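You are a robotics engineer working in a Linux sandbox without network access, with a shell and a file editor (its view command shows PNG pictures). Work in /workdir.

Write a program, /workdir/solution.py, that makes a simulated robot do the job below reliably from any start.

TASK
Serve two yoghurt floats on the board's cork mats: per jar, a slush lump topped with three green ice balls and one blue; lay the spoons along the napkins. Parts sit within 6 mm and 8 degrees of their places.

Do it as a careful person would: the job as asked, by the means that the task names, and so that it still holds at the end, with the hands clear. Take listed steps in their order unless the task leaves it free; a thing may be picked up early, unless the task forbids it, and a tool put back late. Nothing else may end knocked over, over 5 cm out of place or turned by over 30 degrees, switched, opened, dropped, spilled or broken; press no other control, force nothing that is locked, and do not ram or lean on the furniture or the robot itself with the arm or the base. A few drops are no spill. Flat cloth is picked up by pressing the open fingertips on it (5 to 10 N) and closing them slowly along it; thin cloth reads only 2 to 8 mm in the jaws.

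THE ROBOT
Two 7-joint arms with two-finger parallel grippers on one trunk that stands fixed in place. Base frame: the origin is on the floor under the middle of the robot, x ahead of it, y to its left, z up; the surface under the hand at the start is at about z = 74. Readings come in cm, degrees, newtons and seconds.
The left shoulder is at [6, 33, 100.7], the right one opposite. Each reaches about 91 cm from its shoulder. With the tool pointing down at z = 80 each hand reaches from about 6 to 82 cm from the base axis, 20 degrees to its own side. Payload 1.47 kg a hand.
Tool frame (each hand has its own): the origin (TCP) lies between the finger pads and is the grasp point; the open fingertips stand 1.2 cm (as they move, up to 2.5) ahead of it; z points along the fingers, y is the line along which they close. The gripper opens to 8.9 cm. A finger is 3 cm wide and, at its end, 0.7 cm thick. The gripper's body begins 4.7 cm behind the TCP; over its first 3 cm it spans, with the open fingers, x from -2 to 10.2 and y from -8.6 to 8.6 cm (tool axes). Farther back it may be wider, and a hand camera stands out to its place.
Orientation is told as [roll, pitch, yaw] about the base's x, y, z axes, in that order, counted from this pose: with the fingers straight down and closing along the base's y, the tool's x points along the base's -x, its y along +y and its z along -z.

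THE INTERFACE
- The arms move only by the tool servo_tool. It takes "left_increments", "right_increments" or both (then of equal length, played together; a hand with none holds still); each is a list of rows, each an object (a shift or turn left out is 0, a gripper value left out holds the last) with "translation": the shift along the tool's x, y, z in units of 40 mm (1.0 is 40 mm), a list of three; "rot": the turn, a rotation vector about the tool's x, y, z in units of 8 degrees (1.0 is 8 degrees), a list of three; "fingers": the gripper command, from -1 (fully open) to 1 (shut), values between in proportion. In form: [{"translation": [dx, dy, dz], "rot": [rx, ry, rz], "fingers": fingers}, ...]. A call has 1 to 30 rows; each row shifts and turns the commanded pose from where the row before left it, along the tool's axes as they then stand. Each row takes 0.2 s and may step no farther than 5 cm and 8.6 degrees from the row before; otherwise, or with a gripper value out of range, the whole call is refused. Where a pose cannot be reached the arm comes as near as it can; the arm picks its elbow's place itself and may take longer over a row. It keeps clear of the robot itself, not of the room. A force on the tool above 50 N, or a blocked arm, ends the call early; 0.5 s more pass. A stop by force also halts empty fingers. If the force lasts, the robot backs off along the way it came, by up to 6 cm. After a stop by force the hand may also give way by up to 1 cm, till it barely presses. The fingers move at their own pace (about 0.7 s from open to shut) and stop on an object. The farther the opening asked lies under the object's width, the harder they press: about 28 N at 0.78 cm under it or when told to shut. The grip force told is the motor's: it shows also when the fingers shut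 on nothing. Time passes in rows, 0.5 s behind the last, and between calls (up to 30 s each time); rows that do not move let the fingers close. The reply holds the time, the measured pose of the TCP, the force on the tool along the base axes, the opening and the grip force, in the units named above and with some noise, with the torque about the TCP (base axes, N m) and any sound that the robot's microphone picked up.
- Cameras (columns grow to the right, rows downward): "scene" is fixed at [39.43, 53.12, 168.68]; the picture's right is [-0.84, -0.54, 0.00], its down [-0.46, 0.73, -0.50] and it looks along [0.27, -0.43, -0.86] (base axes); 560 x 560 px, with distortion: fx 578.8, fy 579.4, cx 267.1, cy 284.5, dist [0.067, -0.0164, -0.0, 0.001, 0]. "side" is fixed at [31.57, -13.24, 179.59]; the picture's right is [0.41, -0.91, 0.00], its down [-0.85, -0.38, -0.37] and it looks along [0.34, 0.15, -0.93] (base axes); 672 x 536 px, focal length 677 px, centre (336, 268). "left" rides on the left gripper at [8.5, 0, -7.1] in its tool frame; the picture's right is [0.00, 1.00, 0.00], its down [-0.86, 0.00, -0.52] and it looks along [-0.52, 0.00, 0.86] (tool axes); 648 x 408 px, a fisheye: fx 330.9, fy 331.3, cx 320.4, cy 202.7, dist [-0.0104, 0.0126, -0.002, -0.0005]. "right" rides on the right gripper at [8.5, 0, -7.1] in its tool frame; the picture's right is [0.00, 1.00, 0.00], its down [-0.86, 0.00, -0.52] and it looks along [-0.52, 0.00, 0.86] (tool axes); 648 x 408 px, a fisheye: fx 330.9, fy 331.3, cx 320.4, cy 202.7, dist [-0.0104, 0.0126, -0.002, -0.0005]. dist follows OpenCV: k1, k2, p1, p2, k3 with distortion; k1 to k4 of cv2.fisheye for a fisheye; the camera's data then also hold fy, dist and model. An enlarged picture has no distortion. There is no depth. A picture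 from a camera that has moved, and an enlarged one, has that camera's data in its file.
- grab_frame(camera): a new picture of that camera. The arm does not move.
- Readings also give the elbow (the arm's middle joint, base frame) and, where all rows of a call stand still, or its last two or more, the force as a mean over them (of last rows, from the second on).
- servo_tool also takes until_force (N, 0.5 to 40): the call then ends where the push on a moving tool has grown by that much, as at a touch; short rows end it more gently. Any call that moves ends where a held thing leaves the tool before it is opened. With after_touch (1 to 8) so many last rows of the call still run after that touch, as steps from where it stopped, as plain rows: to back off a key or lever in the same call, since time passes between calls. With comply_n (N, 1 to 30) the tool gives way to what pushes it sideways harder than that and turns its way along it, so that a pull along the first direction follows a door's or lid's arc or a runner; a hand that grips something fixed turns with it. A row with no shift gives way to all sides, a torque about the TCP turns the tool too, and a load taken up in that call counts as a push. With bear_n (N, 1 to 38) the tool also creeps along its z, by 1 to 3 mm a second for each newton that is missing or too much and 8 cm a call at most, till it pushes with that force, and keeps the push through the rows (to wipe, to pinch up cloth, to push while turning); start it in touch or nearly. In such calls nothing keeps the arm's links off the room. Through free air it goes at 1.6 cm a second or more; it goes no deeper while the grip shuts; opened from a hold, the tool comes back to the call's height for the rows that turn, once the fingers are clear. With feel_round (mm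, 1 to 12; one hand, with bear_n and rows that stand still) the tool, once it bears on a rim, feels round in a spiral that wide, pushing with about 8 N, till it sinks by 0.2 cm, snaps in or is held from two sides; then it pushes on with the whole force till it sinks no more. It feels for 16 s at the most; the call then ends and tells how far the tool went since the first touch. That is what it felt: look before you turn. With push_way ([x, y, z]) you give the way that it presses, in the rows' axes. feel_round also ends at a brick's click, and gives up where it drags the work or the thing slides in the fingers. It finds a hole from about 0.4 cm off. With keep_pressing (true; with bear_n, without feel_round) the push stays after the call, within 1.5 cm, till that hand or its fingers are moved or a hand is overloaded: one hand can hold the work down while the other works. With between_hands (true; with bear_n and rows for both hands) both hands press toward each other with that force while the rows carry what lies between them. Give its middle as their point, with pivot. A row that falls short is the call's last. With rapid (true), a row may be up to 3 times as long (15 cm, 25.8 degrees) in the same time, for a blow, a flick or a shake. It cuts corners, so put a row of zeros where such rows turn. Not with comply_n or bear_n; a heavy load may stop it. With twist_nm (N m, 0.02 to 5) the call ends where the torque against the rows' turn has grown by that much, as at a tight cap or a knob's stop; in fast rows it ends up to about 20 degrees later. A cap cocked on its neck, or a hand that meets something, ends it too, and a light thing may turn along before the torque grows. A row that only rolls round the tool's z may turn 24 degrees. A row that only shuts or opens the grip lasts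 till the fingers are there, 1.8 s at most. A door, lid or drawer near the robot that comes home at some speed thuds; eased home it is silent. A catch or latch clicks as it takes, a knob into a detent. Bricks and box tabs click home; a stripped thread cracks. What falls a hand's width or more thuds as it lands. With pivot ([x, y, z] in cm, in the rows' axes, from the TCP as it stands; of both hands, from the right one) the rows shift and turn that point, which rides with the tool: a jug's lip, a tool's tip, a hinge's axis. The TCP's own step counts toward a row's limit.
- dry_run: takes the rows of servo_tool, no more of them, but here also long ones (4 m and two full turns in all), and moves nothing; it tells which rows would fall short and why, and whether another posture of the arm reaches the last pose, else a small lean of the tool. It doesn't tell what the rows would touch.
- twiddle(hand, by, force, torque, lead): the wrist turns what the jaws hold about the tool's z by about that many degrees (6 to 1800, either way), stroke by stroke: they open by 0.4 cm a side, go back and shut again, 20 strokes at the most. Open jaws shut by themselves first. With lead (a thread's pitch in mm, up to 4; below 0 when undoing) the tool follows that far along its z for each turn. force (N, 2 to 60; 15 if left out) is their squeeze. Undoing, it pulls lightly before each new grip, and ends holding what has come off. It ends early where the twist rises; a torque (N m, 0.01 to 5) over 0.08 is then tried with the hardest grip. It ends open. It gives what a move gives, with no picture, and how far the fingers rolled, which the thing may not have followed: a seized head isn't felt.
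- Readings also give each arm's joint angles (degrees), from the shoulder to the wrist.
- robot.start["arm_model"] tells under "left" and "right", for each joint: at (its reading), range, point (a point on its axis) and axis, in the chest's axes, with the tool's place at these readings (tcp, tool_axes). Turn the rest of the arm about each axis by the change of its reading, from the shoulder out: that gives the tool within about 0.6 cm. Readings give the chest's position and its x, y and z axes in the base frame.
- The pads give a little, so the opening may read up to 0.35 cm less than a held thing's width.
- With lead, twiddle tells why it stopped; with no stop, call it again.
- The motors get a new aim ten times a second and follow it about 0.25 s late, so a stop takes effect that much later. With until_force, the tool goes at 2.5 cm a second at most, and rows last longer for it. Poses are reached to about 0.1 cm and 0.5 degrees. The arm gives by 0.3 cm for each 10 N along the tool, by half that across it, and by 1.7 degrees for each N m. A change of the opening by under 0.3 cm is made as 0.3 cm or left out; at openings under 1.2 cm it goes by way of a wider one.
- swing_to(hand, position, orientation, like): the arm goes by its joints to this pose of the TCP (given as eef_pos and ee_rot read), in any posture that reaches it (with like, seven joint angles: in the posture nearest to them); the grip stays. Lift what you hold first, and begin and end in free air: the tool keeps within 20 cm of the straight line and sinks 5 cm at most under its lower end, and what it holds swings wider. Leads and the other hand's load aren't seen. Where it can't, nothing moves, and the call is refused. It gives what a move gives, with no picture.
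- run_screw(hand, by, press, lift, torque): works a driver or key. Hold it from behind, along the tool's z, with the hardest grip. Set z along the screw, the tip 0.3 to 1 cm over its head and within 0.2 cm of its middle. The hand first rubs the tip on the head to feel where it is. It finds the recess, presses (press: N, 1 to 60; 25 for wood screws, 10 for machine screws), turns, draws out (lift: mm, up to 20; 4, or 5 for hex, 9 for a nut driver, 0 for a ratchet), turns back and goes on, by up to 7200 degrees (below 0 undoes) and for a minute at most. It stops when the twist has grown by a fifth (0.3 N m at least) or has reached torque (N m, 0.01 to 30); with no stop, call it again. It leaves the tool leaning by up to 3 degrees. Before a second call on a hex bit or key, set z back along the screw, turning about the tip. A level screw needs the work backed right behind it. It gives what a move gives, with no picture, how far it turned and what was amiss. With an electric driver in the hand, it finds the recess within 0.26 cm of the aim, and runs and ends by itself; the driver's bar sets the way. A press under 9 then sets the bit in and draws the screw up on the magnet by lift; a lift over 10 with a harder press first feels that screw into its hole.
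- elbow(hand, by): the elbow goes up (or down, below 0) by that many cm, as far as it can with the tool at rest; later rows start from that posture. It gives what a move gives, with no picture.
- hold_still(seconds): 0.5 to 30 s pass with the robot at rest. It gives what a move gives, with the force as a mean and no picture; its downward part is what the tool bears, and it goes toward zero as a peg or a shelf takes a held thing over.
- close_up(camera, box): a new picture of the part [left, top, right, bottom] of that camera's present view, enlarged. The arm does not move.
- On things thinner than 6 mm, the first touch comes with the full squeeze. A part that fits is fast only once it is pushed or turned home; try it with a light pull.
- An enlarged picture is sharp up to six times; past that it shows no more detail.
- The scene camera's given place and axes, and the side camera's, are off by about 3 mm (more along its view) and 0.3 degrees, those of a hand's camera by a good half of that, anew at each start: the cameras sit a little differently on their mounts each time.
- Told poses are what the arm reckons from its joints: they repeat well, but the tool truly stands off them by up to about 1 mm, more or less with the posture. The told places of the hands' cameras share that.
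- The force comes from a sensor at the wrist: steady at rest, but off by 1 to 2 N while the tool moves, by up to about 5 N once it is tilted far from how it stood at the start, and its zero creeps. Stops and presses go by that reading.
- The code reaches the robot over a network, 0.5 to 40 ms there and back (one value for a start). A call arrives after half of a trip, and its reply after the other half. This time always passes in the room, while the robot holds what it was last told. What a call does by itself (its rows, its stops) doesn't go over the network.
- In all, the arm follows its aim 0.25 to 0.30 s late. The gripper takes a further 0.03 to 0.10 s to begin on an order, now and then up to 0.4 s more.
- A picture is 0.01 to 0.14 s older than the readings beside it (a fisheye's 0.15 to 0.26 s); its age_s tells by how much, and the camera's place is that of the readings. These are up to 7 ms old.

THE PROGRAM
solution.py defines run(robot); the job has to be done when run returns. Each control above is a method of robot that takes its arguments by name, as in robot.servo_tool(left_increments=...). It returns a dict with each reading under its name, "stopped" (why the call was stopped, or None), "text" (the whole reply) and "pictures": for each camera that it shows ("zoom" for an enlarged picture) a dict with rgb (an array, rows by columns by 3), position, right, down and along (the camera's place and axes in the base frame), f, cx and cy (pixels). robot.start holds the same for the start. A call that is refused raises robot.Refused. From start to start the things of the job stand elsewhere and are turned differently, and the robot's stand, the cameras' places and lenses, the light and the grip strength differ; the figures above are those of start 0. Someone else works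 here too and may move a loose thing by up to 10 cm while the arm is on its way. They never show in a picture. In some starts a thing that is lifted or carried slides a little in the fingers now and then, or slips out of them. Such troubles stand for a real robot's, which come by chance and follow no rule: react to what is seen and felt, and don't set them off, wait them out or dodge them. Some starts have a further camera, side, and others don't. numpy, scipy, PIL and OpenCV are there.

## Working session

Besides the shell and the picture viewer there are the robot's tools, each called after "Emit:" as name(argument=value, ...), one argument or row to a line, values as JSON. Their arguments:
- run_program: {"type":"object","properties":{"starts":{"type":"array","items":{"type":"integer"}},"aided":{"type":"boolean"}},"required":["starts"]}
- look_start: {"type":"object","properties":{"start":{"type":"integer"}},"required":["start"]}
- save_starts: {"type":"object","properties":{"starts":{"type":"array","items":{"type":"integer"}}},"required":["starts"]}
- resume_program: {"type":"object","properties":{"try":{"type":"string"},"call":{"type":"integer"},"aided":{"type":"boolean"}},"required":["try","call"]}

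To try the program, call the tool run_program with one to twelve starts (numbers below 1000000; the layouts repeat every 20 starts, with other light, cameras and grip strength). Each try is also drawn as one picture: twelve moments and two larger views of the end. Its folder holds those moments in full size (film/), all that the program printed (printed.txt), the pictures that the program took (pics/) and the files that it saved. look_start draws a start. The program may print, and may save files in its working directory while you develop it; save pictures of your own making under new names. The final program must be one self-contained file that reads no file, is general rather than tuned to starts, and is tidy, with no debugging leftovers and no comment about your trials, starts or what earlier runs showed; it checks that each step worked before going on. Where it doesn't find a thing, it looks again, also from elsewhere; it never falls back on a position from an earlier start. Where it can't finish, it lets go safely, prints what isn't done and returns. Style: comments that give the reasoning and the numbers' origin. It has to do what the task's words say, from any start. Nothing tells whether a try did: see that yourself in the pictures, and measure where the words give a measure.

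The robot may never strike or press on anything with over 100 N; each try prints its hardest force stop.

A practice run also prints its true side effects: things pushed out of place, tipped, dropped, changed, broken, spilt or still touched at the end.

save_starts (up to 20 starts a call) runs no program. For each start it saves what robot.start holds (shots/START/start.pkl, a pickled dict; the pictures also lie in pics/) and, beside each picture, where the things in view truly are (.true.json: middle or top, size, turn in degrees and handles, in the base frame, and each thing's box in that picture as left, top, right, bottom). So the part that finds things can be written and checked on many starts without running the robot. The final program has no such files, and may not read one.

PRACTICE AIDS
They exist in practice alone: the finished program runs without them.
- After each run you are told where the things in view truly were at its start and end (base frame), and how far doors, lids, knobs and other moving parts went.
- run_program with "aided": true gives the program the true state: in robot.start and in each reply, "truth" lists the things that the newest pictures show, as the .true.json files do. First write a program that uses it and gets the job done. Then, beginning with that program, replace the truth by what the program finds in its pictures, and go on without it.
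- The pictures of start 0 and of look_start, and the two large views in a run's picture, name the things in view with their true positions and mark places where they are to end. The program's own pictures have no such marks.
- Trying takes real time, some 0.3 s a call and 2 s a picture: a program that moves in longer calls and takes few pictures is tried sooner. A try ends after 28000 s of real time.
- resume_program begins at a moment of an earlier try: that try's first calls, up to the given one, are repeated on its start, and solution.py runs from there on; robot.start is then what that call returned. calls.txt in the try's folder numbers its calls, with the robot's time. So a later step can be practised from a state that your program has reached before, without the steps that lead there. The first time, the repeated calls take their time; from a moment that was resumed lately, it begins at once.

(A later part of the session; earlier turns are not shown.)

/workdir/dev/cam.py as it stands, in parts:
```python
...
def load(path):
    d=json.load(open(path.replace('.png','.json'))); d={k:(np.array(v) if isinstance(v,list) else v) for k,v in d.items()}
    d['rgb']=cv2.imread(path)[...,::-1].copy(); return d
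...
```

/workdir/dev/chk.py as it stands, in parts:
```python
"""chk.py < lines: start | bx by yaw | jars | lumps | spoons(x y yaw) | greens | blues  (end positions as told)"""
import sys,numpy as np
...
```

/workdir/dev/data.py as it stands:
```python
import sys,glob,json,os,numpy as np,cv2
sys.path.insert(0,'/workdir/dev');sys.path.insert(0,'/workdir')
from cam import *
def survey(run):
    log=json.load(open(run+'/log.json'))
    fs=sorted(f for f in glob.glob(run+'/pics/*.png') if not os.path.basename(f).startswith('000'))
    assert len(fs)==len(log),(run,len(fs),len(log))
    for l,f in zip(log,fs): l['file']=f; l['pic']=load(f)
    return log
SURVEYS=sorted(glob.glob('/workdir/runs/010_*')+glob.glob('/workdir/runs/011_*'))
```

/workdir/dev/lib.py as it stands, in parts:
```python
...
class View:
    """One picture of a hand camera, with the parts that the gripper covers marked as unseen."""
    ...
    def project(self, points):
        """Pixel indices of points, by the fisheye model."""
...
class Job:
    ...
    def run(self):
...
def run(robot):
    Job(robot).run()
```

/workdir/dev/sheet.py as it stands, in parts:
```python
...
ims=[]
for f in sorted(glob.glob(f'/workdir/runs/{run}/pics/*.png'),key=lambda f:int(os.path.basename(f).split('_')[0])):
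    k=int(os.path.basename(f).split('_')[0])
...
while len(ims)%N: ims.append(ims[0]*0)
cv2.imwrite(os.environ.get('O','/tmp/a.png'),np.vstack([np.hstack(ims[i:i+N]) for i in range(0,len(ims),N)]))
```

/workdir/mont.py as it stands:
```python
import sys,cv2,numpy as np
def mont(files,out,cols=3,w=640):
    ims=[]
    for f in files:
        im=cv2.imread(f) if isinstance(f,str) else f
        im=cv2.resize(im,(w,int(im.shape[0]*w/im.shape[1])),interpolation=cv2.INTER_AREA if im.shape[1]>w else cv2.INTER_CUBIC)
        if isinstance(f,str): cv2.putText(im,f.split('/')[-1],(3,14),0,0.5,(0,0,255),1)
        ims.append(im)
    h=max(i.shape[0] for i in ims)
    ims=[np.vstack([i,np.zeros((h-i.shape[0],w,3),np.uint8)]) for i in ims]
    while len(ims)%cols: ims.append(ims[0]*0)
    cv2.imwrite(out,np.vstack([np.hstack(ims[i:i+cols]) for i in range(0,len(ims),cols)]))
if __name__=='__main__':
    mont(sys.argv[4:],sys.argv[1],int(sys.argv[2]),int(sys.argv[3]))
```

```bash
cd /workdir; sed -n 361,705p src/f_job.py
```

```text
        view = self.look(arm)
        view.hide(self.load.points())
        self.sight_board(view)
        self.set_down(pose)

    def put_in_jar(self, slot):
        load, room, jar = self.load, self.room, slot.jar.thing
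        arm = load.arm
        heading = self.put_pose(slot.goal(room.board))[3]
        view = self.overlook(arm, jar.place[:3], ABOVE["jar"], heading)
        slide = slide_of(view, slot.kind, load.middle)
        self.note("inhand", load.middle, slide, slide_of.last.agree)
        if slide is None and slot.kind in BALLS:      # round a ball the jaws read as when empty
            raise Trouble(f"the {slot.kind} does not show between the fingers")
        if slide and abs(slide) > 0.3:                # less than that is the measure's scatter
            load.middle[2] += slide
        view.hide(load.points())
        self.sight_jar(view, jar)
        goal = slot.goal(room.board)
        if slot.kind in BALLS:
            goal = drop_point(goal, self.balls_in(slot.jar))
        pose = self.put_pose(goal)
        above = shifted(pose, [0.0, 0.0, 2.5 if slot.kind == "lump" else 0.8])
        self.go(arm, raised(above, min(arm.aim[2], TRAVEL)), above, step=2.0)
        if arm.feel(pose, 3.0, 0.2):
            self.note("touch", arm.aim - pose)
            pose[2] = arm.aim[2] + 0.1
        arm.trim(pose)
        self.note("aim", load.place()[:3] - jar.place[:3], goal.place[:2] - jar.place[:2], [round(apart(o.thing.place, load.place()), 2) for o in self.within(slot.jar)[1:] if o.thing])
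        self.release()

    def roll_over(self, spoon):
        """Give a spoon that lies wrong side up a quarter turn, or first bring it to where that can
        be done.  It slides rather than rolls under a finger, so it goes from hand to hand."""
        room, (giver, taker) = self.room, self.arms
        passing = plan_pass(room, self.arms, spoon, spoon.place, 0.0)
        if passing is None:
            spots = (spot for spot in free_spots(room, spoon)
                     if plan_pass(room, self.arms, spoon, spot.place, 2.0))
            plans = [plan_move(room, self.arms, [spoon], spot)
                     for spot in itertools.islice(spots, 4)]
            plan = max(filter(None, plans), key=lambda plan: plan.score, default=None)
            if plan is None:
                raise Trouble("there is no room to turn a spoon over")
            self.make_ready(plan.arm)
            self.take(plan)
            self.put_on_table(plan.goal)
            return
        (first_hold, giving), (hold, taking) = passing
        place = spoon.place
        self.make_ready(giver)
        self.take(Plan(0.0, giver, spoon, first_hold, None))
        self.go(giver, shifted(giver.aim, 2.5 * UP), giving, step=1.0)
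        self.load = None          # from this height, it may be let go if anything goes wrong
        self.travel(taker, drawn_back(taking, 10.0), JAWS["green"].wide)
        if taker.feel(taking, 4.0, 0.4):
            raise Trouble("the fingers met something on the way to the spoon")
        taker.grip(JAWS["spoon"].asked)
        giver.grip(JAWS["spoon"].wide)
        self.go(giver, drawn_back(giver.aim, 10.0), step=1.5)
        self.park(giver)
        self.load = Load(taker, spoon, hold, hold.middle, taker.gap)
        self.check_load()
        pose = pose_for(taker, "spoon", hold, Goal(place))
        self.go(taker, shifted(pose, 2.5 * UP), step=1.0)
        self.set_down(pose)
        self.look_at_put(taker, spoon, place)     # from its edge it mostly falls right side up

    # Checking and mending.

    def within(self, jar_slot):
        """The slots of a jar, the lump's first."""
        return [slot for slot in self.slots if slot.jar is jar_slot]

    def balls_in(self, jar_slot):
        return [slot.thing for slot in self.within(jar_slot)[1:] if slot.thing]

    def sight_board(self, view):
        """The board's place as a near view shows it, which is twice as exact as the survey's."""
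        self.hide_jars(view)
        board = fit_board([view], self.room.board, 0.6)
        self.note("board", board.place - self.room.board, board.agree, board.cover)
        if board.cover < 0.2:     # a jar in the hand can hide nearly all of it
            return self.room.board
        if board.agree < 0.5 or apart(board.place, self.room.board) > 0.9:
            raise Trouble("the board is not where it was")
        return board.place

    def sight_jar(self, view, jar):
        rim = fit([view], outline_of("jar"), jar.place, (1.0, 1.0, 0.0, 0.0),
                  (2.0, 2.0, 0.02, 0.04))
        self.note("rim", (rim.place - jar.place)[:2], rim.agree, rim.cover)
        if rim.agree < 0.65:      # a rim reads 0.8 or more, a wrong fit under 0.6
            raise Trouble("a jar is not where it was")
        jar.place[:2] = rim.place[:2]

    def look_at_put(self, arm, thing, place):
        """See how a jar or spoon lies that was put at a place; returns the view."""
        view = self.overlook(arm, place[:3], ABOVE[thing.kind])
        seen = sight_put(view, thing.kind, place)
        if seen is None:
            self.disown(thing)
            raise Trouble(f"the {thing.kind} is not where it was put")
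        thing.place, thing.tilt = self.room.resting(thing.kind, seen.place), seen.tilt
        return view

    def disown(self, thing):
        """Count a jar or spoon as loose again."""
        thing.served = False
        for slot in self.slots:
            if slot.thing is thing:
                slot.thing = None

    def check_on_board(self, arm, slot, within):
        """Look at a served jar or spoon.  If it is not that near its place, it is loose again."""
        room, thing = self.room, slot.thing
        view = self.look_at_put(arm, thing, slot.goal(room.board).place)
        room.board = self.sight_board(view)       # in one picture, the camera's errors cancel
        self.note("check", slot.name, thing.place - slot.goal(room.board).place, thing.tilt)
        if not slot.suits(thing, room.board, within):
            self.disown(thing)

    def look_into(self, arm, jar_slot, heading):
        """The balls in a jar, by kind; while there are none, its lump."""
        jar = jar_slot.thing
        view = self.overlook(arm, jar.place[:3], ABOVE["jar"], heading)
        self.sight_jar(view, jar)
        mouth = np.hypot(MAP_X - jar.place[0], MAP_Y - jar.place[1]) < MOUTH - 0.5
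        floor = jar.place[2] + LUMP_IN_JAR + HALF["lump"]
        seen = {kind: [Thing(kind, np.r_[place[:2], floor + HALF[kind], 0.0], True)
                       for place in find([view], kind, mouth, floor)] for kind in BALLS}
        if not any(seen.values()):
            seen["lump"] = find_sunk_lump(view, jar.place)
        return seen

    def take_stock(self, arm, jar_slot):
        """See what lies in a jar, and match it to the jar's slots."""
        room, jar, within = self.room, jar_slot.thing, self.within(jar_slot)
        known = [slot.kind for slot in within if slot.thing]
        for turn in (0.0, 90.0):      # if something seems to be gone, another side may show it
            roomier = np.sign(arm.bearing(jar.place) - arm.aim[3])
            seen = self.look_into(arm, jar_slot, arm.aim[3] + turn * roomier)
            if all(len(things) >= known.count(kind) for kind, things in seen.items()):
                break
        # Balls can't pass one another, so they are matched in their order from the blue one on.
        blue_goal = within[-1].goal(room.board).place
        blue = seen["blue"][0].place if seen["blue"] else blue_goal

        def after(first, place):
            return (direction(jar.place, place) - direction(jar.place, first)) % 360.0

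        for kind, things in seen.items():
            slots = [slot for slot in within if slot.kind == kind]
            wanted = [after(blue_goal, slot.goal(room.board).place) for slot in slots]
            misfit = np.subtract.outer(wanted, [after(blue, thing.place) for thing in things]) ** 2
            for slot in slots:
                slot.thing = None
            for i, j in zip(*optimize.linear_sum_assignment(misfit)):
                slots[i].thing = things[j]
        self.note("stock", *[(slot.thing.place - jar.place)[:2] for slot in within if slot.thing], "off", *[round(apart(slot.thing.place, slot.goal(room.board).place), 2) for slot in within if slot.thing], [(slot.thing.place[3], slot.thing.tilt) for slot in within[:1] if slot.thing and slot.thing.tilt])

    def stroke(self, arm, kind, first, last):
        """Rest the shut fingertips lightly on what lies under the first pose, and draw them on.
        Returns whether they found it there."""
        self.travel(arm, raised(first), 0.0)
        self.go(arm, shifted(first, [0.0, 0.0, 4.0 if kind == "lump" else 2.5]), step=2.0)
        near = shifted(first, [0.0, 0.0, 0.5])
        met = arm.feel(near, 2.5, 0.2)
        if not met:
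            arm.trim(near)
            met = arm.feel(shifted(first, [0.0, 0.0, -0.6]), 1.5, 0.07)
        self.note("stroke", met, first[3:], (last - first)[:3], arm.aim[2] - first[2])
        if met:
            # The stop leaves the fingers barely touching; each 0.1 cm deeper adds some 1.5 N.
            arm.move(shifted(arm.aim, [0.0, 0.0, -0.15 if kind == "lump" else -0.07]))
            arm.feel(arm.aim + last - first, 5.0, 0.1)
        arm.rise(TRAVEL)
        return met

    def topple(self, arm, jar_slot):
        """Push a lump that does not lie flat over onto its underside; returns whether that could
        be tried.  Upside down it could not be mended, so three looks vote on the side."""
        jar, slot = jar_slot.thing, self.within(jar_slot)[0]
        sightings, lump = [slot.thing], slot.thing
        if lump.tilt > 60.0:
            for turn in (-45.0, 45.0):
                seen = self.look_into(arm, jar_slot, arm.bearing(jar.place) + turn)
                sightings += seen.get("lump", [])
        mean = unit(np.array([sighting.place[3] for sighting in sightings])).sum(0)
        lump.place[3] += 180.0 * (unit(lump.place[3]) @ mean < 0.0)
        plan = plan_pry(self.room, arm, jar, lump)
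        self.note("topple", [(round(seen.place[3]), seen.tilt) for seen in sightings], plan and (plan[0][0][3:], plan[1]))
        if plan is None:
            return False
        (first, *path), shift = plan
        self.travel(arm, raised(first), OPEN)
        self.go(arm, shifted(first, 2.5 * UP), step=2.0)
        arm.trim(shifted(first, 2.5 * UP))
        if arm.feel(first, 1.5, 0.08):        # from its crest it can be slid, but not toppled
            self.note("stroke on crest", arm.aim[2] - first[2])
            arm.move(shifted(arm.aim, -0.12 * UP))
            arm.feel(shifted(arm.aim, shift), 4.0, 0.1)
        else:
            for pose in path:
                if arm.feel(pose, 3.0, 0.1):
                    self.note("stroke stopped", arm.aim - first)
                    break
            arm.move(first, step=0.15)        # if it has stuck, it must not rock back with a swing
        arm.rise(TRAVEL)
        return True

    def next_stroke(self, arm, jar_slot):
        """The stroke that does a jar most good, or None.  Till the last ball is in, the others
        belong against the glass, to leave room for those that are still to fall."""
        (lump, *tops), balls = self.within(jar_slot), self.balls_in(jar_slot)
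        waiting = 0 < len(balls) < len(tops)
        targets = {slot.thing: slot.goal(self.room.board, waiting).place
                   for slot in (tops if balls else [lump]) if slot.thing}
        close = 0.2 if waiting else 0.3 if balls else 0.25
        if any(apart(thing.place, target) > close for thing, target in targets.items()):
            for thing, by in useful_shifts(jar_slot.thing, targets):
                poses = plan_stroke(arm, jar_slot.thing, thing, set(balls) - {thing}, by)
                if poses is not None:
                    return thing.kind, *poses
            self.note("stuck")
        return None

    def tend(self, arm, jar_slot):
        """Look into a jar and shift what lies amiss, stroke by stroke."""
        if apart(arm.shoulder, jar_slot.thing.place) > 73.0:      # it would have to lean much
            arm = self.nearest_arm(jar_slot.thing.place)
        self.make_ready(arm)
        self.take_stock(arm, jar_slot)
        lump, misses = self.within(jar_slot)[0], 0
        for _ in range(min(self.strokes, 20)):
            if lump.thing and lump.thing.tilt:
                if not self.topple(arm, jar_slot):        # the other arm comes from another side
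                    arm, misses = self.arms[arm is self.arms[0]], misses + 1
                    self.make_ready(arm)
            elif stroke := self.next_stroke(arm, jar_slot):
                misses += not self.stroke(arm, *stroke)
            else:
                break
            self.strokes -= 1
            self.take_stock(arm, jar_slot)
            if misses > 2:
                break

    def review(self):
        """Look at all that is served: it may have been moved, or something has fallen in."""
        for slot in self.slots:
            if slot.thing and slot.jar is None:
                arm = self.nearest_arm(slot.thing.place)
                self.make_ready(arm)
                self.check_on_board(arm, slot, 0.5)
                if slot.kind == "jar" and slot.thing:
                    self.tend(arm, slot)

    # The steps.

    def serve(self, slot):
        """One attempt at a slot, or at the first leg of it."""
        room = self.room
        things, goal = room.loose(slot.kind), slot.goal(room.board)
        if not things:
            raise Trouble(f"no {slot.kind} is in view")
        if slot.jar and any(other.thing and other.thing.tilt for other in self.within(slot.jar)):
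            raise Trouble(f"the lump in {slot.jar.name} does not lie flat")
        for thing in things:
            if thing.tilt:
                return self.roll_over(thing)
        in_the_way = [thing for thing in things if apart(thing.place, goal.place) < 4.0]
        plan = plan_move(room, self.arms, in_the_way or things, goal)
        if plan is None:
            raise Trouble(f"no {slot.kind} can be reached")
        self.note("plan", slot.name, plan.arm.hand, plan.thing.place, plan.hold.family, plan.hold.heading, plan.hold.tilt, plan.score)
        self.make_ready(plan.arm)
        if plan.goal is goal and slot.jar is None:        # the hand's own errors then cancel
            room.board = self.sight_board(self.overlook(plan.arm, goal.place[:3], ABOVE[slot.kind]))
        self.take(plan)
        if plan.goal is not goal:
            self.put_on_table(plan.goal)
        elif slot.jar is None:
            self.put_on_board(slot)
            slot.thing, plan.thing.served = plan.thing, True
            slot.tries += 1       # 0.6 is allowed, and the pictures are good to about 0.1
            self.check_on_board(plan.arm, slot, 0.35 if slot.tries < 3 else 0.5)
        else:
            self.put_in_jar(slot)
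            slot.thing = plan.thing
            room.things.remove(plan.thing)
            lacking = len(self.missing())
            self.tend(plan.arm, slot.jar)
            if len(self.missing()) > lacking:
                raise Trouble(f"the {slot.kind} did not land in the jar")

    def clear_hands(self):
        """Put a load back where it came from, or else straight down, and raise the open hands."""
        for _ in range(2):
            with contextlib.suppress(Trouble):
                if self.load:
                    self.put_on_table(Goal(self.load.thing.place))
        if self.load:
            arm = self.load.arm
            arm.feel(shifted(arm.aim, [0.0, 0.0, TABLE - arm.aim[2]]), 3.0, 0.3)
            self.release()
        for arm in self.arms:
            arm.sync()
            if 0.3 < arm.gap and arm.aim[2] < TRAVEL - 1.0:
                arm.grip(min(arm.gap + 1.0, OPEN))
            arm.rise(TRAVEL + 5.0)
            arm.grip(OPEN)

    def missing(self):
        return [slot for slot in self.slots if slot.thing is None]

    def run(self):
        attempts, failures = 48, 0        # 14 things, some of them handled twice
        for _ in range(16):
            try:
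                self.clear_hands()
                self.survey()
                self.review()
                while self.missing() and attempts:
                    attempts -= 1
                    self.serve(self.missing()[0])
                    self.room.blur = failures = 0
                self.review()
                if not (self.missing() and attempts):
                    break
            except (Trouble, self.robot.Refused) as trouble:
                print(f"Looking again: {trouble}.")
                self.room.blur = min(0.4 * failures, 1.0)
                failures += 1
        with contextlib.suppress(Trouble, self.robot.Refused):
            self.clear_hands()
            for arm in self.arms:
                self.park(arm)
        names = [slot.name for slot in self.slots
                 if not (slot.thing and slot.suits(slot.thing, self.room.board, 0.55))]
        print("Not done: " + ", ".join(names) if names else "Both floats are served.")


def run(robot):
    Job(robot).run()
```

```bash
cd /workdir/dev; cat d2.py; cat > lumpsheet.py <<'E'
"""lumpsheet.py < lines 'RUN x y x y': the last picture of each jar before its first ball"""
from d2 import *
SZ=200;R=3.6;ims=[]
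for ln in sys.stdin:
    run,*xy=ln.split()
    fs=sorted(glob.glob(f'/workdir/runs/{run}/pics/*.png'),key=lambda f:int(os.path.basename(f).split('_')[0]))
    for p in np.array(xy,float).reshape(-1,2):
        p=np.r_[p,80.6];best=None
        for f in fs[4:]:
            j=json.load(open(f[:-4]+'.json'))
            if np.hypot(*(np.array(j['position'])-p)[:2])>1.0 or j['position'][2]>105: continue
            pic=load(f);v=S.View(pic,np.zeros(6),8.8)
            g=np.stack(np.broadcast_arrays(p[0]+np.linspace(R,-R,SZ)[:,None],p[1]+np.linspace(R,-R,SZ),p[2]),-1)
            im=cv2.remap(np.asarray(pic['rgb'])[...,::-1].copy(),v.project(g),None,cv2.INTER_CUBIC)
            c=cv2.GaussianBlur(im,(0,0),3).astype(float)+8;m=np.hypot(*(np.indices((SZ,SZ))-SZ/2))<SZ*.38
            gr=(2*np.log(c[...,1])-np.log(c[...,0])-np.log(c[...,2]))[m]
            if np.percentile(gr,95)-np.percentile(gr,30)>.17:
                if best is not None: break
                continue
            best=im;k=os.path.basename(f).split('_')[0]
        if best is None: best=np.zeros((SZ,SZ,3),np.uint8);k='-'
        best=np.clip((best.astype(float)-np.median(best))*2.2+140,0,255).astype(np.uint8)
        cv2.putText(best,run[-4:]+':'+k,(3,14),0,.5,(0,0,255),1);ims.append(best)
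N=6
while len(ims)%N: ims.append(ims[0]*0)
cv2.imwrite('/tmp/a.png',np.vstack([np.hstack(ims[i:i+N]) for i in range(0,len(ims),N)]))
E
python3 lumpsheet.py <<'E'
071_start3000 72.3 8.4 73.7 -7.4
071_start3001 54.6 17.1 56.2 1.1
071_start3002 76.3 2.1 60.3 1.5
071_start3003 60.2 15.4 59.8 -.5
071_start3004 67.7 -.7 51.7 .3
071_start3005 58 0 58 16
071_start3006 32.7 1.0 48.4 3.8
071_start3007 58.1 5.1 58.1 21
071_start3008 58 6 58 -10
071_start3009 60.9 -6.4 62.8 9.5
061_start2009 60.9 -6.4 62.8 9.5
E
```

```text
from data import *
import lib as S,time
from mont import mont
np.set_printoptions(precision=2,suppress=True,linewidth=220)
NAME={'glass jar':'jar','slush lump':'lump','green ice ball':'green','blue ice ball':'blue','float spoon':'spoon','serving board':'board'}
def getlog(run):
    run=run if run.startswith('/') else '/workdir/runs/'+run
    log=json.load(open(run+'/log.json'))
    fs=sorted(f for f in glob.glob(run+'/pics/*.png') if not os.path.basename(f).startswith('000'))
    fs.sort(key=lambda f:int(os.path.basename(f).split('_')[0]))
    if len(fs)==len(log)+1: fs=fs[1:]
    assert len(fs)==len(log),(run,len(fs),len(log))
    tun={}
    for l,f in zip(log,fs):
        l['file']=f
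        if l['tuning']: tun[l['hand']]=l['tuning']
    for l in log: l['tuning']=tun.get(l['hand'])
    return log
def view(l,cal=True):
    v=S.View(load(l['file']),np.array(l['pose']),l['gap'])
    return v.calibrate(*map(np.array,l['tuning'])) if cal else v
def sweep(log,i=0):
    out=[]
    for h in S.HANDS:
        vs=[view(l,False) for l in log[i:i+8] if l['hand']==h]
        f=S.fit(vs,S.finger_outline,[0,0,0],[.5,.5,.5],[.3,.3,.3]);c=S.table_cast(vs)
        out+=[v.calibrate(f.place,c) for v in vs]
    return out
def truths(l,kind): return [np.r_[t['centre'],t['yaw']] for t in l['truth'] or [] if NAME.get(t['name'])==kind]
def crop(v,p,r,size=300):
    c=v.project(np.array(p[:3],float));k=r*v.picture['f']/np.linalg.norm(v.eye-p[:3]);s=size/(2*k)
    M=np.array([[s,0,size/2-s*c[0]],[0,s,size/2-s*c[1]]])
    im=cv2.warpAffine(np.asarray(v.picture['rgb'])[...,::-1].copy(),M,(size,size),flags=cv2.INTER_CUBIC)
    def draw(edges,col=(0,0,255)):
        for e in edges:
            for q in v.project(e.points)[::2]: cv2.circle(im,tuple(np.rint(M@np.r_[q,1]).astype(int)),1,col,-1)
    return im,draw
```

View /tmp/a.png

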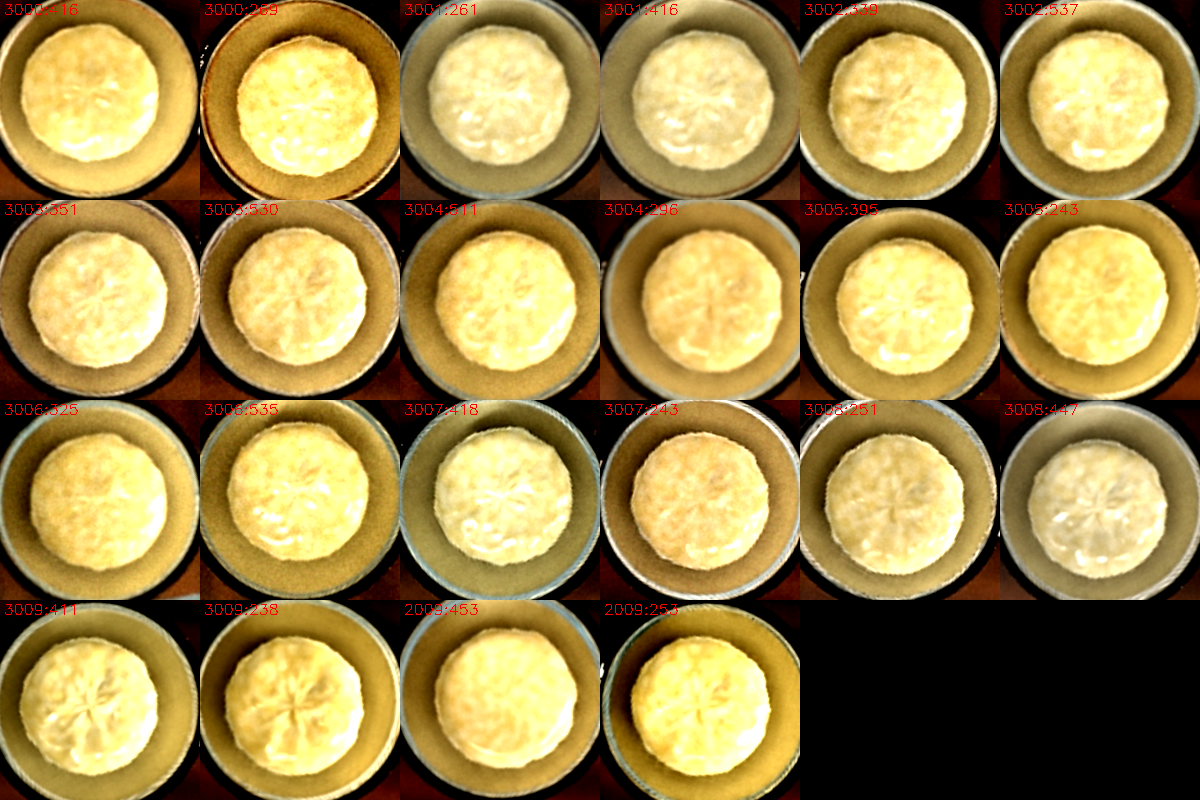

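Emit:
run_program(
  starts=[3010,3011,3012,3013,3014,3015,3016,3017,3018,3019],
)

```text
start 3010: the program ran to its end; ended at 1017 s after 703 calls; force stops 0; side effects: none; picture: runs/072_start3010/film.png
truly, at the start (base frame, cm): serving board middle [45.7, 7.6, 74.9], turned 162.0 degrees; glass jar middle [64.9, 31.0, 78.6], turned -108.0 degrees; slush lump middle [48.6, 40.3, 75.7], turned -89.0 degrees; float spoon middle [71.0, -20.9, 76.1], turned -108.0 degrees; green ice ball middle [77.7, -9.9, 75.2], turned -34.0 degrees; green ice ball middle [58.8, -7.6, 75.2], turned -159.0 degrees; green ice ball middle [50.6, -39.2, 75.2], turned 55.0 degrees; blue ice ball middle [69.2, -2.5, 75.2], turned 178.0 degrees; glass jar middle [72.3, 15.6, 78.6], turned 160.0 degrees; slush lump middle [48.7, 32.3, 75.7], turned -89.0 degrees; float spoon middle [69.4, -25.8, 76.1], turned -108.0 degrees; green ice ball middle [49.1, -7.8, 75.2], turned 8.0 degrees; green ice ball middle [72.5, -7.8, 75.2], turned -36.0 degrees; green ice ball middle [78.0, -32.6, 75.2], turned 129.0 degrees; blue ice ball middle [70.5, -14.0, 75.2], turned 167.0 degrees; ice ball mould middle [55.5, -24.0, 74.4], turned -90.0 degrees
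truly, at the end (base frame, cm): serving board middle [45.7, 7.5, 74.9], turned 162.0 degrees; glass jar middle [56.1, 4.2, 79.8], turned -135.0 degrees; slush lump middle [56.1, 4.1, 79.9], turned -173.0 degrees; float spoon middle [48.5, 6.6, 76.2], turned 162.0 degrees; green ice ball middle [42.7, 9.9, 82.4], turned 4.0 degrees; green ice ball middle [57.8, 5.0, 82.4], turned -127.0 degrees; green ice ball middle [54.5, 3.2, 82.4], turned 106.0 degrees; blue ice ball middle [40.4, 10.5, 82.4], turned -168.0 degrees; glass jar middle [41.0, 9.1, 79.8], turned 145.0 degrees; slush lump middle [41.0, 9.1, 79.9], turned -130.0 degrees; float spoon middle [33.3, 11.6, 76.2], turned 162.0 degrees; green ice ball middle [56.9, 2.6, 82.4], turned 25.0 degrees; green ice ball middle [41.8, 7.5, 82.4], turned -3.0 degrees; green ice ball middle [39.4, 8.2, 82.4], turned -173.0 degrees; blue ice ball middle [55.5, 5.7, 82.4], turned -178.0 degrees; slush dish middle [48.7, 36.3, 74.4], turned -89.0 degrees
Both floats are served.

start 3011: the program ran to its end; ended at 1311 s after 821 calls; force stops 0; side effects: none; picture: runs/072_start3011/film.png
truly, at the start (base frame, cm): serving board middle [69.4, 17.4, 74.9], turned -84.0 degrees; glass jar middle [52.7, 23.5, 78.6], turned -166.0 degrees; slush lump middle [53.4, 51.0, 75.7], turned -59.0 degrees; float spoon middle [80.8, -5.4, 76.1], turned -75.0 degrees; green ice ball middle [69.1, -3.5, 75.2], turned 161.0 degrees; green ice ball middle [47.1, -22.6, 75.2], turned 86.0 degrees; green ice ball middle [41.4, -27.9, 75.2], turned -56.0 degrees; blue ice ball middle [36.3, -7.7, 75.2], turned 85.0 degrees; glass jar middle [78.3, 53.2, 78.6], turned 117.0 degrees; slush lump middle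 [57.5, 44.1, 75.7], turned -59.0 degrees; float spoon middle [82.1, -10.4, 76.1], turned -75.0 degrees; green ice ball middle [73.1, -25.3, 75.2], turned 169.0 degrees; green ice ball middle [47.8, 14.2, 75.2], turned 138.0 degrees; green ice ball middle [41.2, 7.6, 75.2], turned 51.0 degrees; blue ice ball middle [49.0, 8.7, 75.2], turned -100.0 degrees; slush dish middle [55.4, 47.6, 74.4], turned -59.0 degrees
truly, at the end (base frame, cm): serving board middle [69.4, 17.4, 74.9], turned -84.0 degrees; glass jar middle [68.3, 28.3, 79.8], turned -151.0 degrees; slush lump middle [69.8, 12.4, 79.9], turned -170.0 degrees; float spoon middle [70.8, 4.4, 76.2], turned -84.0 degrees; green ice ball middle [71.5, 11.2, 82.4], turned 180.0 degrees; green ice ball middle [70.9, 13.7, 82.4], turned 68.0 degrees; green ice ball middle [66.8, 29.6, 82.4], turned 0.0 degrees; blue ice ball middle [68.9, 11.0, 82.4], turned 130.0 degrees; glass jar middle [69.9, 12.3, 79.8], turned 86.0 degrees; slush lump middle [68.4, 28.3, 79.9], turned -66.0 degrees; float spoon middle [69.2, 20.4, 76.2], turned -84.0 degrees; green ice ball middle [68.4, 13.6, 82.4], turned -151.0 degrees; green ice ball middle [69.9, 27.2, 82.4], turned 161.0 degrees; green ice ball middle [69.4, 29.8, 82.4], turned 81.0 degrees; blue ice ball middle [67.3, 27.0, 82.4], turned -70.0 degrees; slush dish middle [55.4, 47.6, 74.4], turned -59.0 degrees
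Looking again: the lump is not in the fingers.
Looking again: the lump is not in the fingers.
Looking again: the lump is not in the fingers.
Both floats are served.

start 3012: the program ran to its end; ended at 926 s after 627 calls; force stops 0; side effects: none; picture: runs/072_start3012/film.png
truly, at the start (base frame, cm): serving board middle [57.4, 9.2, 74.9], turned -89.0 degrees; glass jar middle [69.5, 44.5, 78.6], turned 18.0 degrees; slush lump middle [51.1, 41.1, 75.7], turned -77.0 degrees; float spoon middle [74.1, -18.0, 76.1], turned -100.0 degrees; green ice ball middle [50.3, -38.1, 75.2], turned 30.0 degrees; green ice ball middle [45.1, 2.3, 75.2], turned -161.0 degrees; green ice ball middle [35.6, -14.0, 75.2], turned -80.0 degrees; blue ice ball middle [46.5, -8.2, 75.2], turned 145.0 degrees; glass jar middle [76.6, 8.4, 78.6], turned 176.0 degrees; slush lump middle [52.9, 33.3, 75.7], turned -77.0 degrees; float spoon middle [73.2, -23.1, 76.1], turned -100.0 degrees; green ice ball middle [69.3, 4.1, 75.2], turned 179.0 degrees; green ice ball middle [38.6, 9.1, 75.2], turned -172.0 degrees; green ice ball middle [74.9, -7.1, 75.2], turned 71.0 degrees; blue ice ball middle [41.9, -20.0, 75.2], turned 99.0 degrees; ice ball mould middle [55.5, -19.0, 74.4], turned -90.0 degrees
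truly, at the end (base frame, cm): serving board middle [57.4, 9.2, 74.9], turned -89.0 degrees; glass jar middle [57.2, 20.2, 79.8], turned -12.0 degrees; slush lump middle [57.4, 4.3, 79.9], turned -125.0 degrees; float spoon middle [57.8, -3.7, 76.2], turned -89.0 degrees; green ice ball middle [58.8, 5.7, 82.4], turned 62.0 degrees; green ice ball middle [56.0, 21.6, 82.4], turned -138.0 degrees; green ice ball middle [58.6, 21.6, 82.4], turned -39.0 degrees; blue ice ball middle [56.4, 3.1, 82.4], turned 161.0 degrees; glass jar middle [57.5, 4.2, 79.8], turned 161.0 degrees; slush lump middle [57.2, 20.3, 79.9], turned -74.0 degrees; float spoon middle [57.6, 12.2, 76.2], turned -89.0 degrees; green ice ball middle [58.7, 3.0, 82.4], turned 143.0 degrees; green ice ball middle [58.6, 19.1, 82.4], turned -162.0 degrees; green ice ball middle [56.1, 5.4, 82.4], turned 95.0 degrees; blue ice ball middle [56.2, 19.0, 82.4], turned 144.0 degrees; slush dish middle [52.0, 37.2, 74.4], turned -77.0 degrees
Both floats are served.

start 3013: the program ran to its end; ended at 925 s after 623 calls; force stops 0; side effects: none; picture: runs/072_start3013/film.png
truly, at the start (base frame, cm): serving board middle [62.4, 3.9, 74.9], turned -84.0 degrees; glass jar middle [76.4, 41.9, 78.6], turned 97.0 degrees; slush lump middle [44.4, 35.1, 75.7], turned -76.0 degrees; float spoon middle [71.1, -21.4, 76.1], turned -90.0 degrees; green ice ball middle [77.7, 10.8, 75.2], turned -175.0 degrees; green ice ball middle [46.6, 9.1, 75.2], turned 91.0 degrees; green ice ball middle [66.1, -32.6, 75.2], turned -20.0 degrees; blue ice ball middle [76.4, -8.0, 75.2], turned -89.0 degrees; glass jar middle [69.7, 27.4, 78.6], turned 7.0 degrees; slush lump middle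 [46.4, 27.3, 75.7], turned -76.0 degrees; float spoon middle [71.1, -26.6, 76.1], turned -90.0 degrees; green ice ball middle [44.4, -3.2, 75.2], turned 63.0 degrees; green ice ball middle [75.0, -16.0, 75.2], turned 109.0 degrees; green ice ball middle [77.5, 0.8, 75.2], turned 55.0 degrees; blue ice ball middle [84.5, -25.3, 75.2], turned -120.0 degrees; ice ball mould middle [55.5, -24.0, 74.4], turned -90.0 degrees
truly, at the end (base frame, cm): serving board middle [62.4, 3.9, 74.9], turned -84.0 degrees; glass jar middle [62.9, -1.1, 79.8], turned 67.0 degrees; slush lump middle [62.9, -1.0, 79.9], turned -113.0 degrees; float spoon middle [62.2, 7.0, 76.2], turned -84.0 degrees; green ice ball middle [59.9, 16.0, 82.4], turned -174.0 degrees; green ice ball middle [62.6, 16.3, 82.4], turned 109.0 degrees; green ice ball middle [64.2, 0.4, 82.4], turned 6.0 degrees; blue ice ball middle [60.2, 13.4, 82.4], turned -56.0 degrees; glass jar middle [61.3, 14.8, 79.8], turned -8.0 degrees; slush lump middle [61.2, 14.9, 79.9], turned -40.0 degrees; float spoon middle [63.8, -9.0, 76.2], turned -84.0 degrees; green ice ball middle [62.6, 13.8, 82.4], turned 89.0 degrees; green ice ball middle [64.5, -2.3, 82.4], turned 83.0 degrees; green ice ball middle [61.4, 0.2, 82.4], turned 49.0 degrees; blue ice ball middle [62.1, -2.3, 82.4], turned -88.0 degrees; slush dish middle [45.4, 31.2, 74.4], turned -76.0 degrees
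Both floats are served.

start 3014: the program ran to its end; ended at 988 s after 686 calls; force stops 0; side effects: none; picture: runs/072_start3014/film.png
truly, at the start (base frame, cm): serving board middle [56.5, 8.9, 74.9], turned 0.0 degrees; glass jar middle [72.3, 36.0, 78.6], turned -90.0 degrees; slush lump middle [58.6, 30.6, 75.7], turned -82.0 degrees; float spoon middle [77.5, -26.5, 76.1], turned -77.0 degrees; green ice ball middle [63.7, -9.4, 75.2], turned -178.0 degrees; green ice ball middle [37.0, -38.3, 75.2], turned 30.0 degrees; green ice ball middle [76.3, -20.1, 75.2], turned 32.0 degrees; blue ice ball middle [38.2, -32.8, 75.2], turned 59.0 degrees; glass jar middle [78.6, 23.4, 78.6], turned 50.0 degrees; slush lump middle [59.8, 22.7, 75.7], turned -82.0 degrees; float spoon middle [78.7, -31.5, 76.1], turned -77.0 degrees; green ice ball middle [80.2, -8.7, 75.2], turned -130.0 degrees; green ice ball middle [69.8, -42.5, 75.2], turned -46.0 degrees; green ice ball middle [52.6, -40.0, 75.2], turned -51.0 degrees; blue ice ball middle [78.8, -3.7, 75.2], turned 67.0 degrees; ice ball mould middle [60.5, -29.0, 74.4], turned -90.0 degrees
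truly, at the end (base frame, cm): serving board middle [56.5, 8.9, 74.9], turned 0.0 degrees; glass jar middle [45.5, 8.8, 79.8], turned -121.0 degrees; slush lump middle [61.5, 9.0, 79.9], turned -101.0 degrees; float spoon middle [69.5, 9.2, 76.2], turned 0.0 degrees; green ice ball middle [46.7, 10.2, 82.4], turned -154.0 degrees; green ice ball middle [60.2, 10.3, 82.4], turned 91.0 degrees; green ice ball middle [62.8, 10.2, 82.4], turned 45.0 degrees; blue ice ball middle [46.6, 7.8, 82.4], turned 74.0 degrees; glass jar middle [61.5, 8.9, 79.8], turned 34.0 degrees; slush lump middle [45.4, 8.8, 79.9], turned -78.0 degrees; float spoon middle [53.6, 9.1, 76.2], turned 0.0 degrees; green ice ball middle [60.1, 7.6, 82.4], turned -83.0 degrees; green ice ball middle [44.3, 10.1, 82.4], turned 16.0 degrees; green ice ball middle [44.1, 7.5, 82.4], turned -12.0 degrees; blue ice ball middle [62.6, 7.7, 82.4], turned 83.0 degrees; ice ball mould middle [60.5, -29.0, 74.4], turned -90.0 degrees
Both floats are served.

start 3015: the program ran to its end; ended at 1134 s after 738 calls; force stops 0; side effects: none; picture: runs/072_start3015/film.png
truly, at the start (base frame, cm): serving board middle [49.3, 8.9, 74.9], turned 0.0 degrees; glass jar middle [75.4, 11.9, 78.6], turned -124.0 degrees; slush lump middle [49.7, 34.0, 75.7], turned -92.0 degrees; float spoon middle [74.4, -25.3, 76.1], turned -84.0 degrees; green ice ball middle [43.9, -34.7, 75.2], turned -177.0 degrees; green ice ball middle [61.6, -3.0, 75.2], turned -167.0 degrees; green ice ball middle [57.3, -15.8, 75.2], turned -176.0 degrees; blue ice ball middle [39.8, -18.6, 75.2], turned -88.0 degrees; glass jar middle [76.6, -11.9, 78.6], turned 58.0 degrees; slush lump middle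 [49.5, 26.0, 75.7], turned -92.0 degrees; float spoon middle [75.0, -30.4, 76.1], turned -84.0 degrees; green ice ball middle [50.3, -9.2, 75.2], turned -11.0 degrees; green ice ball middle [62.8, -12.8, 75.2], turned -153.0 degrees; green ice ball middle [47.6, -41.5, 75.2], turned -50.0 degrees; blue ice ball middle [67.5, -13.1, 75.2], turned 12.0 degrees; ice ball mould middle [55.5, -29.0, 74.4], turned -90.0 degrees
truly, at the end (base frame, cm): serving board middle [49.3, 8.9, 74.9], turned 0.0 degrees; glass jar middle [38.4, 9.0, 79.8], turned -138.0 degrees; slush lump middle [54.3, 8.8, 79.9], turned -87.0 degrees; float spoon middle [62.4, 9.2, 76.2], turned -1.0 degrees; green ice ball middle [37.1, 7.7, 82.4], turned -124.0 degrees; green ice ball middle [37.1, 10.2, 82.4], turned -133.0 degrees; green ice ball middle [52.9, 7.7, 82.4], turned -123.0 degrees; blue ice ball middle [55.4, 7.8, 82.4], turned -57.0 degrees; glass jar middle [54.3, 9.0, 79.8], turned 89.0 degrees; slush lump middle [38.3, 9.1, 79.9], turned -86.0 degrees; float spoon middle [46.3, 9.3, 76.2], turned 0.0 degrees; green ice ball middle [39.5, 10.1, 82.4], turned 2.0 degrees; green ice ball middle [55.4, 10.3, 82.4], turned -132.0 degrees; green ice ball middle [52.9, 10.3, 82.4], turned 10.0 degrees; blue ice ball middle [39.5, 7.7, 82.4], turned 43.0 degrees; slush dish middle [49.6, 30.0, 74.4], turned -92.0 degrees
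Both floats are served.

start 3016: the program ran to its end; ended at 1110 s after 712 calls; force stops 0; side effects: none; picture: runs/072_start3016/film.png
truly, at the start (base frame, cm): serving board middle [68.3, 15.7, 74.9], turned 99.0 degrees; glass jar middle [44.8, 20.2, 78.6], turned 125.0 degrees; slush lump middle [56.5, 50.4, 75.7], turned -101.0 degrees; float spoon middle [75.3, -12.3, 76.1], turned -99.0 degrees; green ice ball middle [81.6, 7.4, 75.2], turned 65.0 degrees; green ice ball middle [41.7, -17.7, 75.2], turned 72.0 degrees; green ice ball middle [84.3, -6.8, 75.2], turned -112.0 degrees; blue ice ball middle [49.8, 1.8, 75.2], turned -23.0 degrees; glass jar middle [76.1, 42.6, 78.6], turned 10.0 degrees; slush lump middle [55.0, 42.5, 75.7], turned -101.0 degrees; float spoon middle [74.5, -17.4, 76.1], turned -99.0 degrees; green ice ball middle [51.5, -17.8, 75.2], turned 46.0 degrees; green ice ball middle [51.5, -24.5, 75.2], turned -35.0 degrees; green ice ball middle [69.9, -28.1, 75.2], turned -143.0 degrees; blue ice ball middle [78.0, -4.6, 75.2], turned 21.0 degrees; ice ball mould middle [60.5, -14.0, 74.4], turned -90.0 degrees
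truly, at the end (base frame, cm): serving board middle [68.3, 15.7, 74.9], turned 99.0 degrees; glass jar middle [70.2, 4.8, 79.8], turned 109.0 degrees; slush lump middle [70.0, 4.8, 79.9], turned -165.0 degrees; float spoon middle [66.0, 28.5, 76.2], turned 100.0 degrees; green ice ball middle [69.0, 19.7, 82.4], turned 101.0 degrees; green ice ball middle [69.0, 3.3, 82.4], turned 101.0 degrees; green ice ball middle [66.2, 21.6, 82.4], turned -82.0 degrees; blue ice ball middle [71.2, 6.2, 82.4], turned -5.0 degrees; glass jar middle [67.6, 20.6, 79.8], turned -19.0 degrees; slush lump middle [67.5, 20.6, 79.9], turned -133.0 degrees; float spoon middle [68.7, 12.6, 76.2], turned 99.0 degrees; green ice ball middle [68.7, 5.9, 82.4], turned 23.0 degrees; green ice ball middle [66.5, 19.2, 82.4], turned -2.0 degrees; green ice ball middle [71.5, 3.9, 82.4], turned -108.0 degrees; blue ice ball middle [68.7, 22.1, 82.4], turned -2.0 degrees; slush dish middle [55.7, 46.4, 74.4], turned -101.0 degrees
Both floats are served.

start 3017: the program ran to its end; ended at 1049 s after 691 calls; force stops 0; side effects: none; picture: runs/072_start3017/film.png
truly, at the start (base frame, cm): serving board middle [64.3, -7.0, 74.9], turned 5.0 degrees; glass jar middle [83.3, 30.5, 78.6], turned 162.0 degrees; slush lump middle [47.5, 26.6, 75.7], turned -51.0 degrees; float spoon middle [71.2, -31.0, 76.1], turned -110.0 degrees; green ice ball middle [77.1, -43.6, 75.2], turned -101.0 degrees; green ice ball middle [62.1, -45.6, 75.2], turned -14.0 degrees; green ice ball middle [53.1, -35.2, 75.7], turned -86.0 degrees; blue ice ball middle [78.9, -22.0, 75.2], turned -140.0 degrees; glass jar middle [76.1, 11.4, 78.6], turned 36.0 degrees; slush lump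 middle [52.6, 20.4, 75.7], turned -51.0 degrees; float spoon middle [69.4, -35.9, 76.1], turned -110.0 degrees; green ice ball middle [39.4, -35.2, 75.2], turned 41.0 degrees; green ice ball middle [66.8, -20.7, 75.2], turned -18.0 degrees; green ice ball middle [35.9, -45.2, 75.2], turned 19.0 degrees; blue ice ball middle [33.9, -27.9, 75.2], turned 107.0 degrees; ice ball mould middle [55.6, -33.1, 74.4], turned -90.0 degrees
truly, at the end (base frame, cm): serving board middle [64.3, -7.0, 74.9], turned 5.0 degrees; glass jar middle [69.3, -6.5, 79.8], turned 132.0 degrees; slush lump middle [69.2, -6.4, 79.9], turned -96.0 degrees; float spoon middle [61.4, -7.2, 76.2], turned 5.0 degrees; green ice ball middle [70.3, -5.1, 82.4], turned -60.0 degrees; green ice ball middle [68.0, -5.4, 82.4], turned 46.0 degrees; green ice ball middle [68.2, -7.8, 82.4], turned -70.0 degrees; blue ice ball middle [70.5, -7.4, 82.4], turned -139.0 degrees; glass jar middle [53.3, -8.1, 79.8], turned 5.0 degrees; slush lump middle [53.2, -7.9, 79.9], turned -84.0 degrees; float spoon middle [77.3, -5.9, 76.2], turned 5.0 degrees; green ice ball middle [54.4, -6.7, 82.4], turned 73.0 degrees; green ice ball middle [51.9, -6.8, 82.4], turned -1.0 degrees; green ice ball middle [52.0, -9.4, 82.4], turned 75.0 degrees; blue ice ball middle [54.7, -9.2, 82.4], turned 122.0 degrees; ice ball mould middle [55.6, -33.1, 74.4], turned -90.0 degrees
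Both floats are served.

start 3018: the program ran to its end; ended at 1151 s after 778 calls; force stops 0; side effects: none; picture: runs/072_start3018/film.png
truly, at the start (base frame, cm): serving board middle [57.0, 5.5, 74.9], turned -87.0 degrees; glass jar middle [71.5, 3.5, 78.6], turned -80.0 degrees; slush lump middle [41.4, 31.4, 75.7], turned -100.0 degrees; float spoon middle [71.3, -19.8, 76.1], turned -88.0 degrees; green ice ball middle [43.4, -2.7, 75.2], turned -40.0 degrees; green ice ball middle [72.1, -32.9, 75.2], turned -99.0 degrees; green ice ball middle [66.6, -34.8, 75.2], turned -61.0 degrees; blue ice ball middle [32.8, -21.2, 75.2], turned 44.0 degrees; glass jar middle [62.9, 34.2, 78.6], turned -17.0 degrees; slush lump middle [40.0, 23.5, 75.7], turned -100.0 degrees; float spoon middle [71.5, -25.0, 76.1], turned -88.0 degrees; green ice ball middle [47.5, -38.8, 75.2], turned -39.0 degrees; green ice ball middle [72.9, -4.7, 75.2], turned -137.0 degrees; green ice ball middle [68.0, -6.1, 75.2], turned -91.0 degrees; blue ice ball middle [34.4, -9.1, 75.2], turned 145.0 degrees; slush dish middle [40.7, 27.4, 74.4], turned -100.0 degrees
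truly, at the end (base frame, cm): serving board middle [57.0, 5.5, 74.9], turned -87.0 degrees; glass jar middle [57.3, 0.6, 79.8], turned -80.0 degrees; slush lump middle [57.6, 0.3, 79.9], turned -130.0 degrees; float spoon middle [57.0, 8.6, 76.2], turned -87.0 degrees; green ice ball middle [57.6, 17.8, 82.4], turned -13.0 degrees; green ice ball middle [57.9, 15.3, 82.4], turned -51.0 degrees; green ice ball middle [55.1, 17.6, 82.4], turned -9.0 degrees; blue ice ball middle [55.2, 15.2, 82.4], turned 88.0 degrees; glass jar middle [56.5, 16.4, 79.8], turned -33.0 degrees; slush lump middle [56.5, 16.5, 79.9], turned -74.0 degrees; float spoon middle [57.8, -7.5, 76.2], turned -87.0 degrees; green ice ball middle [58.4, 1.9, 82.4], turned 11.0 degrees; green ice ball middle [56.0, 1.9, 82.4], turned -139.0 degrees; green ice ball middle [58.6, -0.5, 82.4], turned -77.0 degrees; blue ice ball middle [56.1, -0.6, 82.4], turned 175.0 degrees; slush dish middle [40.7, 27.4, 74.4], turned -100.0 degrees
Both floats are served.

start 3019: the program ran to its end; ended at 1043 s after 684 calls; force stops 0; side effects: none; picture: runs/072_start3019/film.png
truly, at the start (base frame, cm): serving board middle [41.1, -2.3, 74.9], turned -169.0 degrees; glass jar middle [66.2, 17.9, 78.6], turned -3.0 degrees; slush lump middle [57.1, 36.9, 75.7], turned -80.0 degrees; float spoon middle [71.1, -29.7, 76.1], turned -99.0 degrees; green ice ball middle [34.7, -35.7, 75.2], turned 11.0 degrees; green ice ball middle [76.1, -41.5, 75.2], turned 136.0 degrees; green ice ball middle [67.5, -10.8, 75.2], turned -176.0 degrees; blue ice ball middle [36.7, -22.7, 75.2], turned -46.0 degrees; glass jar middle [71.3, -2.8, 78.6], turned 92.0 degrees; slush lump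 middle [58.4, 29.0, 75.7], turned -80.0 degrees; float spoon middle [70.3, -34.8, 76.1], turned -99.0 degrees; green ice ball middle [60.0, -43.7, 75.2], turned 134.0 degrees; green ice ball middle [38.2, -16.7, 75.2], turned -1.0 degrees; green ice ball middle [66.4, -42.4, 75.2], turned 51.0 degrees; blue ice ball middle [45.9, -34.8, 75.2], turned 29.0 degrees; slush dish middle [57.7, 33.0, 74.4], turned -80.0 degrees
truly, at the end (base frame, cm): serving board middle [41.1, -2.3, 74.9], turned -169.0 degrees; glass jar middle [51.9, -0.3, 79.8], turned -18.0 degrees; slush lump middle [36.1, -3.3, 79.9], turned -130.0 degrees; float spoon middle [44.0, -1.9, 76.2], turned -169.0 degrees; green ice ball middle [37.3, -1.8, 82.4], turned 31.0 degrees; green ice ball middle [35.1, -5.0, 82.4], turned -136.0 degrees; green ice ball middle [53.0, 1.2, 82.4], turned -159.0 degrees; blue ice ball middle [50.6, 0.6, 82.4], turned -16.0 degrees; glass jar middle [36.1, -3.4, 79.8], turned 107.0 degrees; slush lump middle [51.8, -0.3, 79.9], turned -87.0 degrees; float spoon middle [28.4, -5.2, 76.2], turned -169.0 degrees; green ice ball middle [51.0, -1.9, 82.4], turned 178.0 degrees; green ice ball middle [53.3, -1.2, 82.4], turned -1.0 degrees; green ice ball middle [37.4, -4.3, 82.4], turned 112.0 degrees; blue ice ball middle [34.6, -2.4, 82.4], turned 75.0 degrees; slush dish middle [57.7, 33.0, 74.4], turned -80.0 degrees
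Both floats are served.
```

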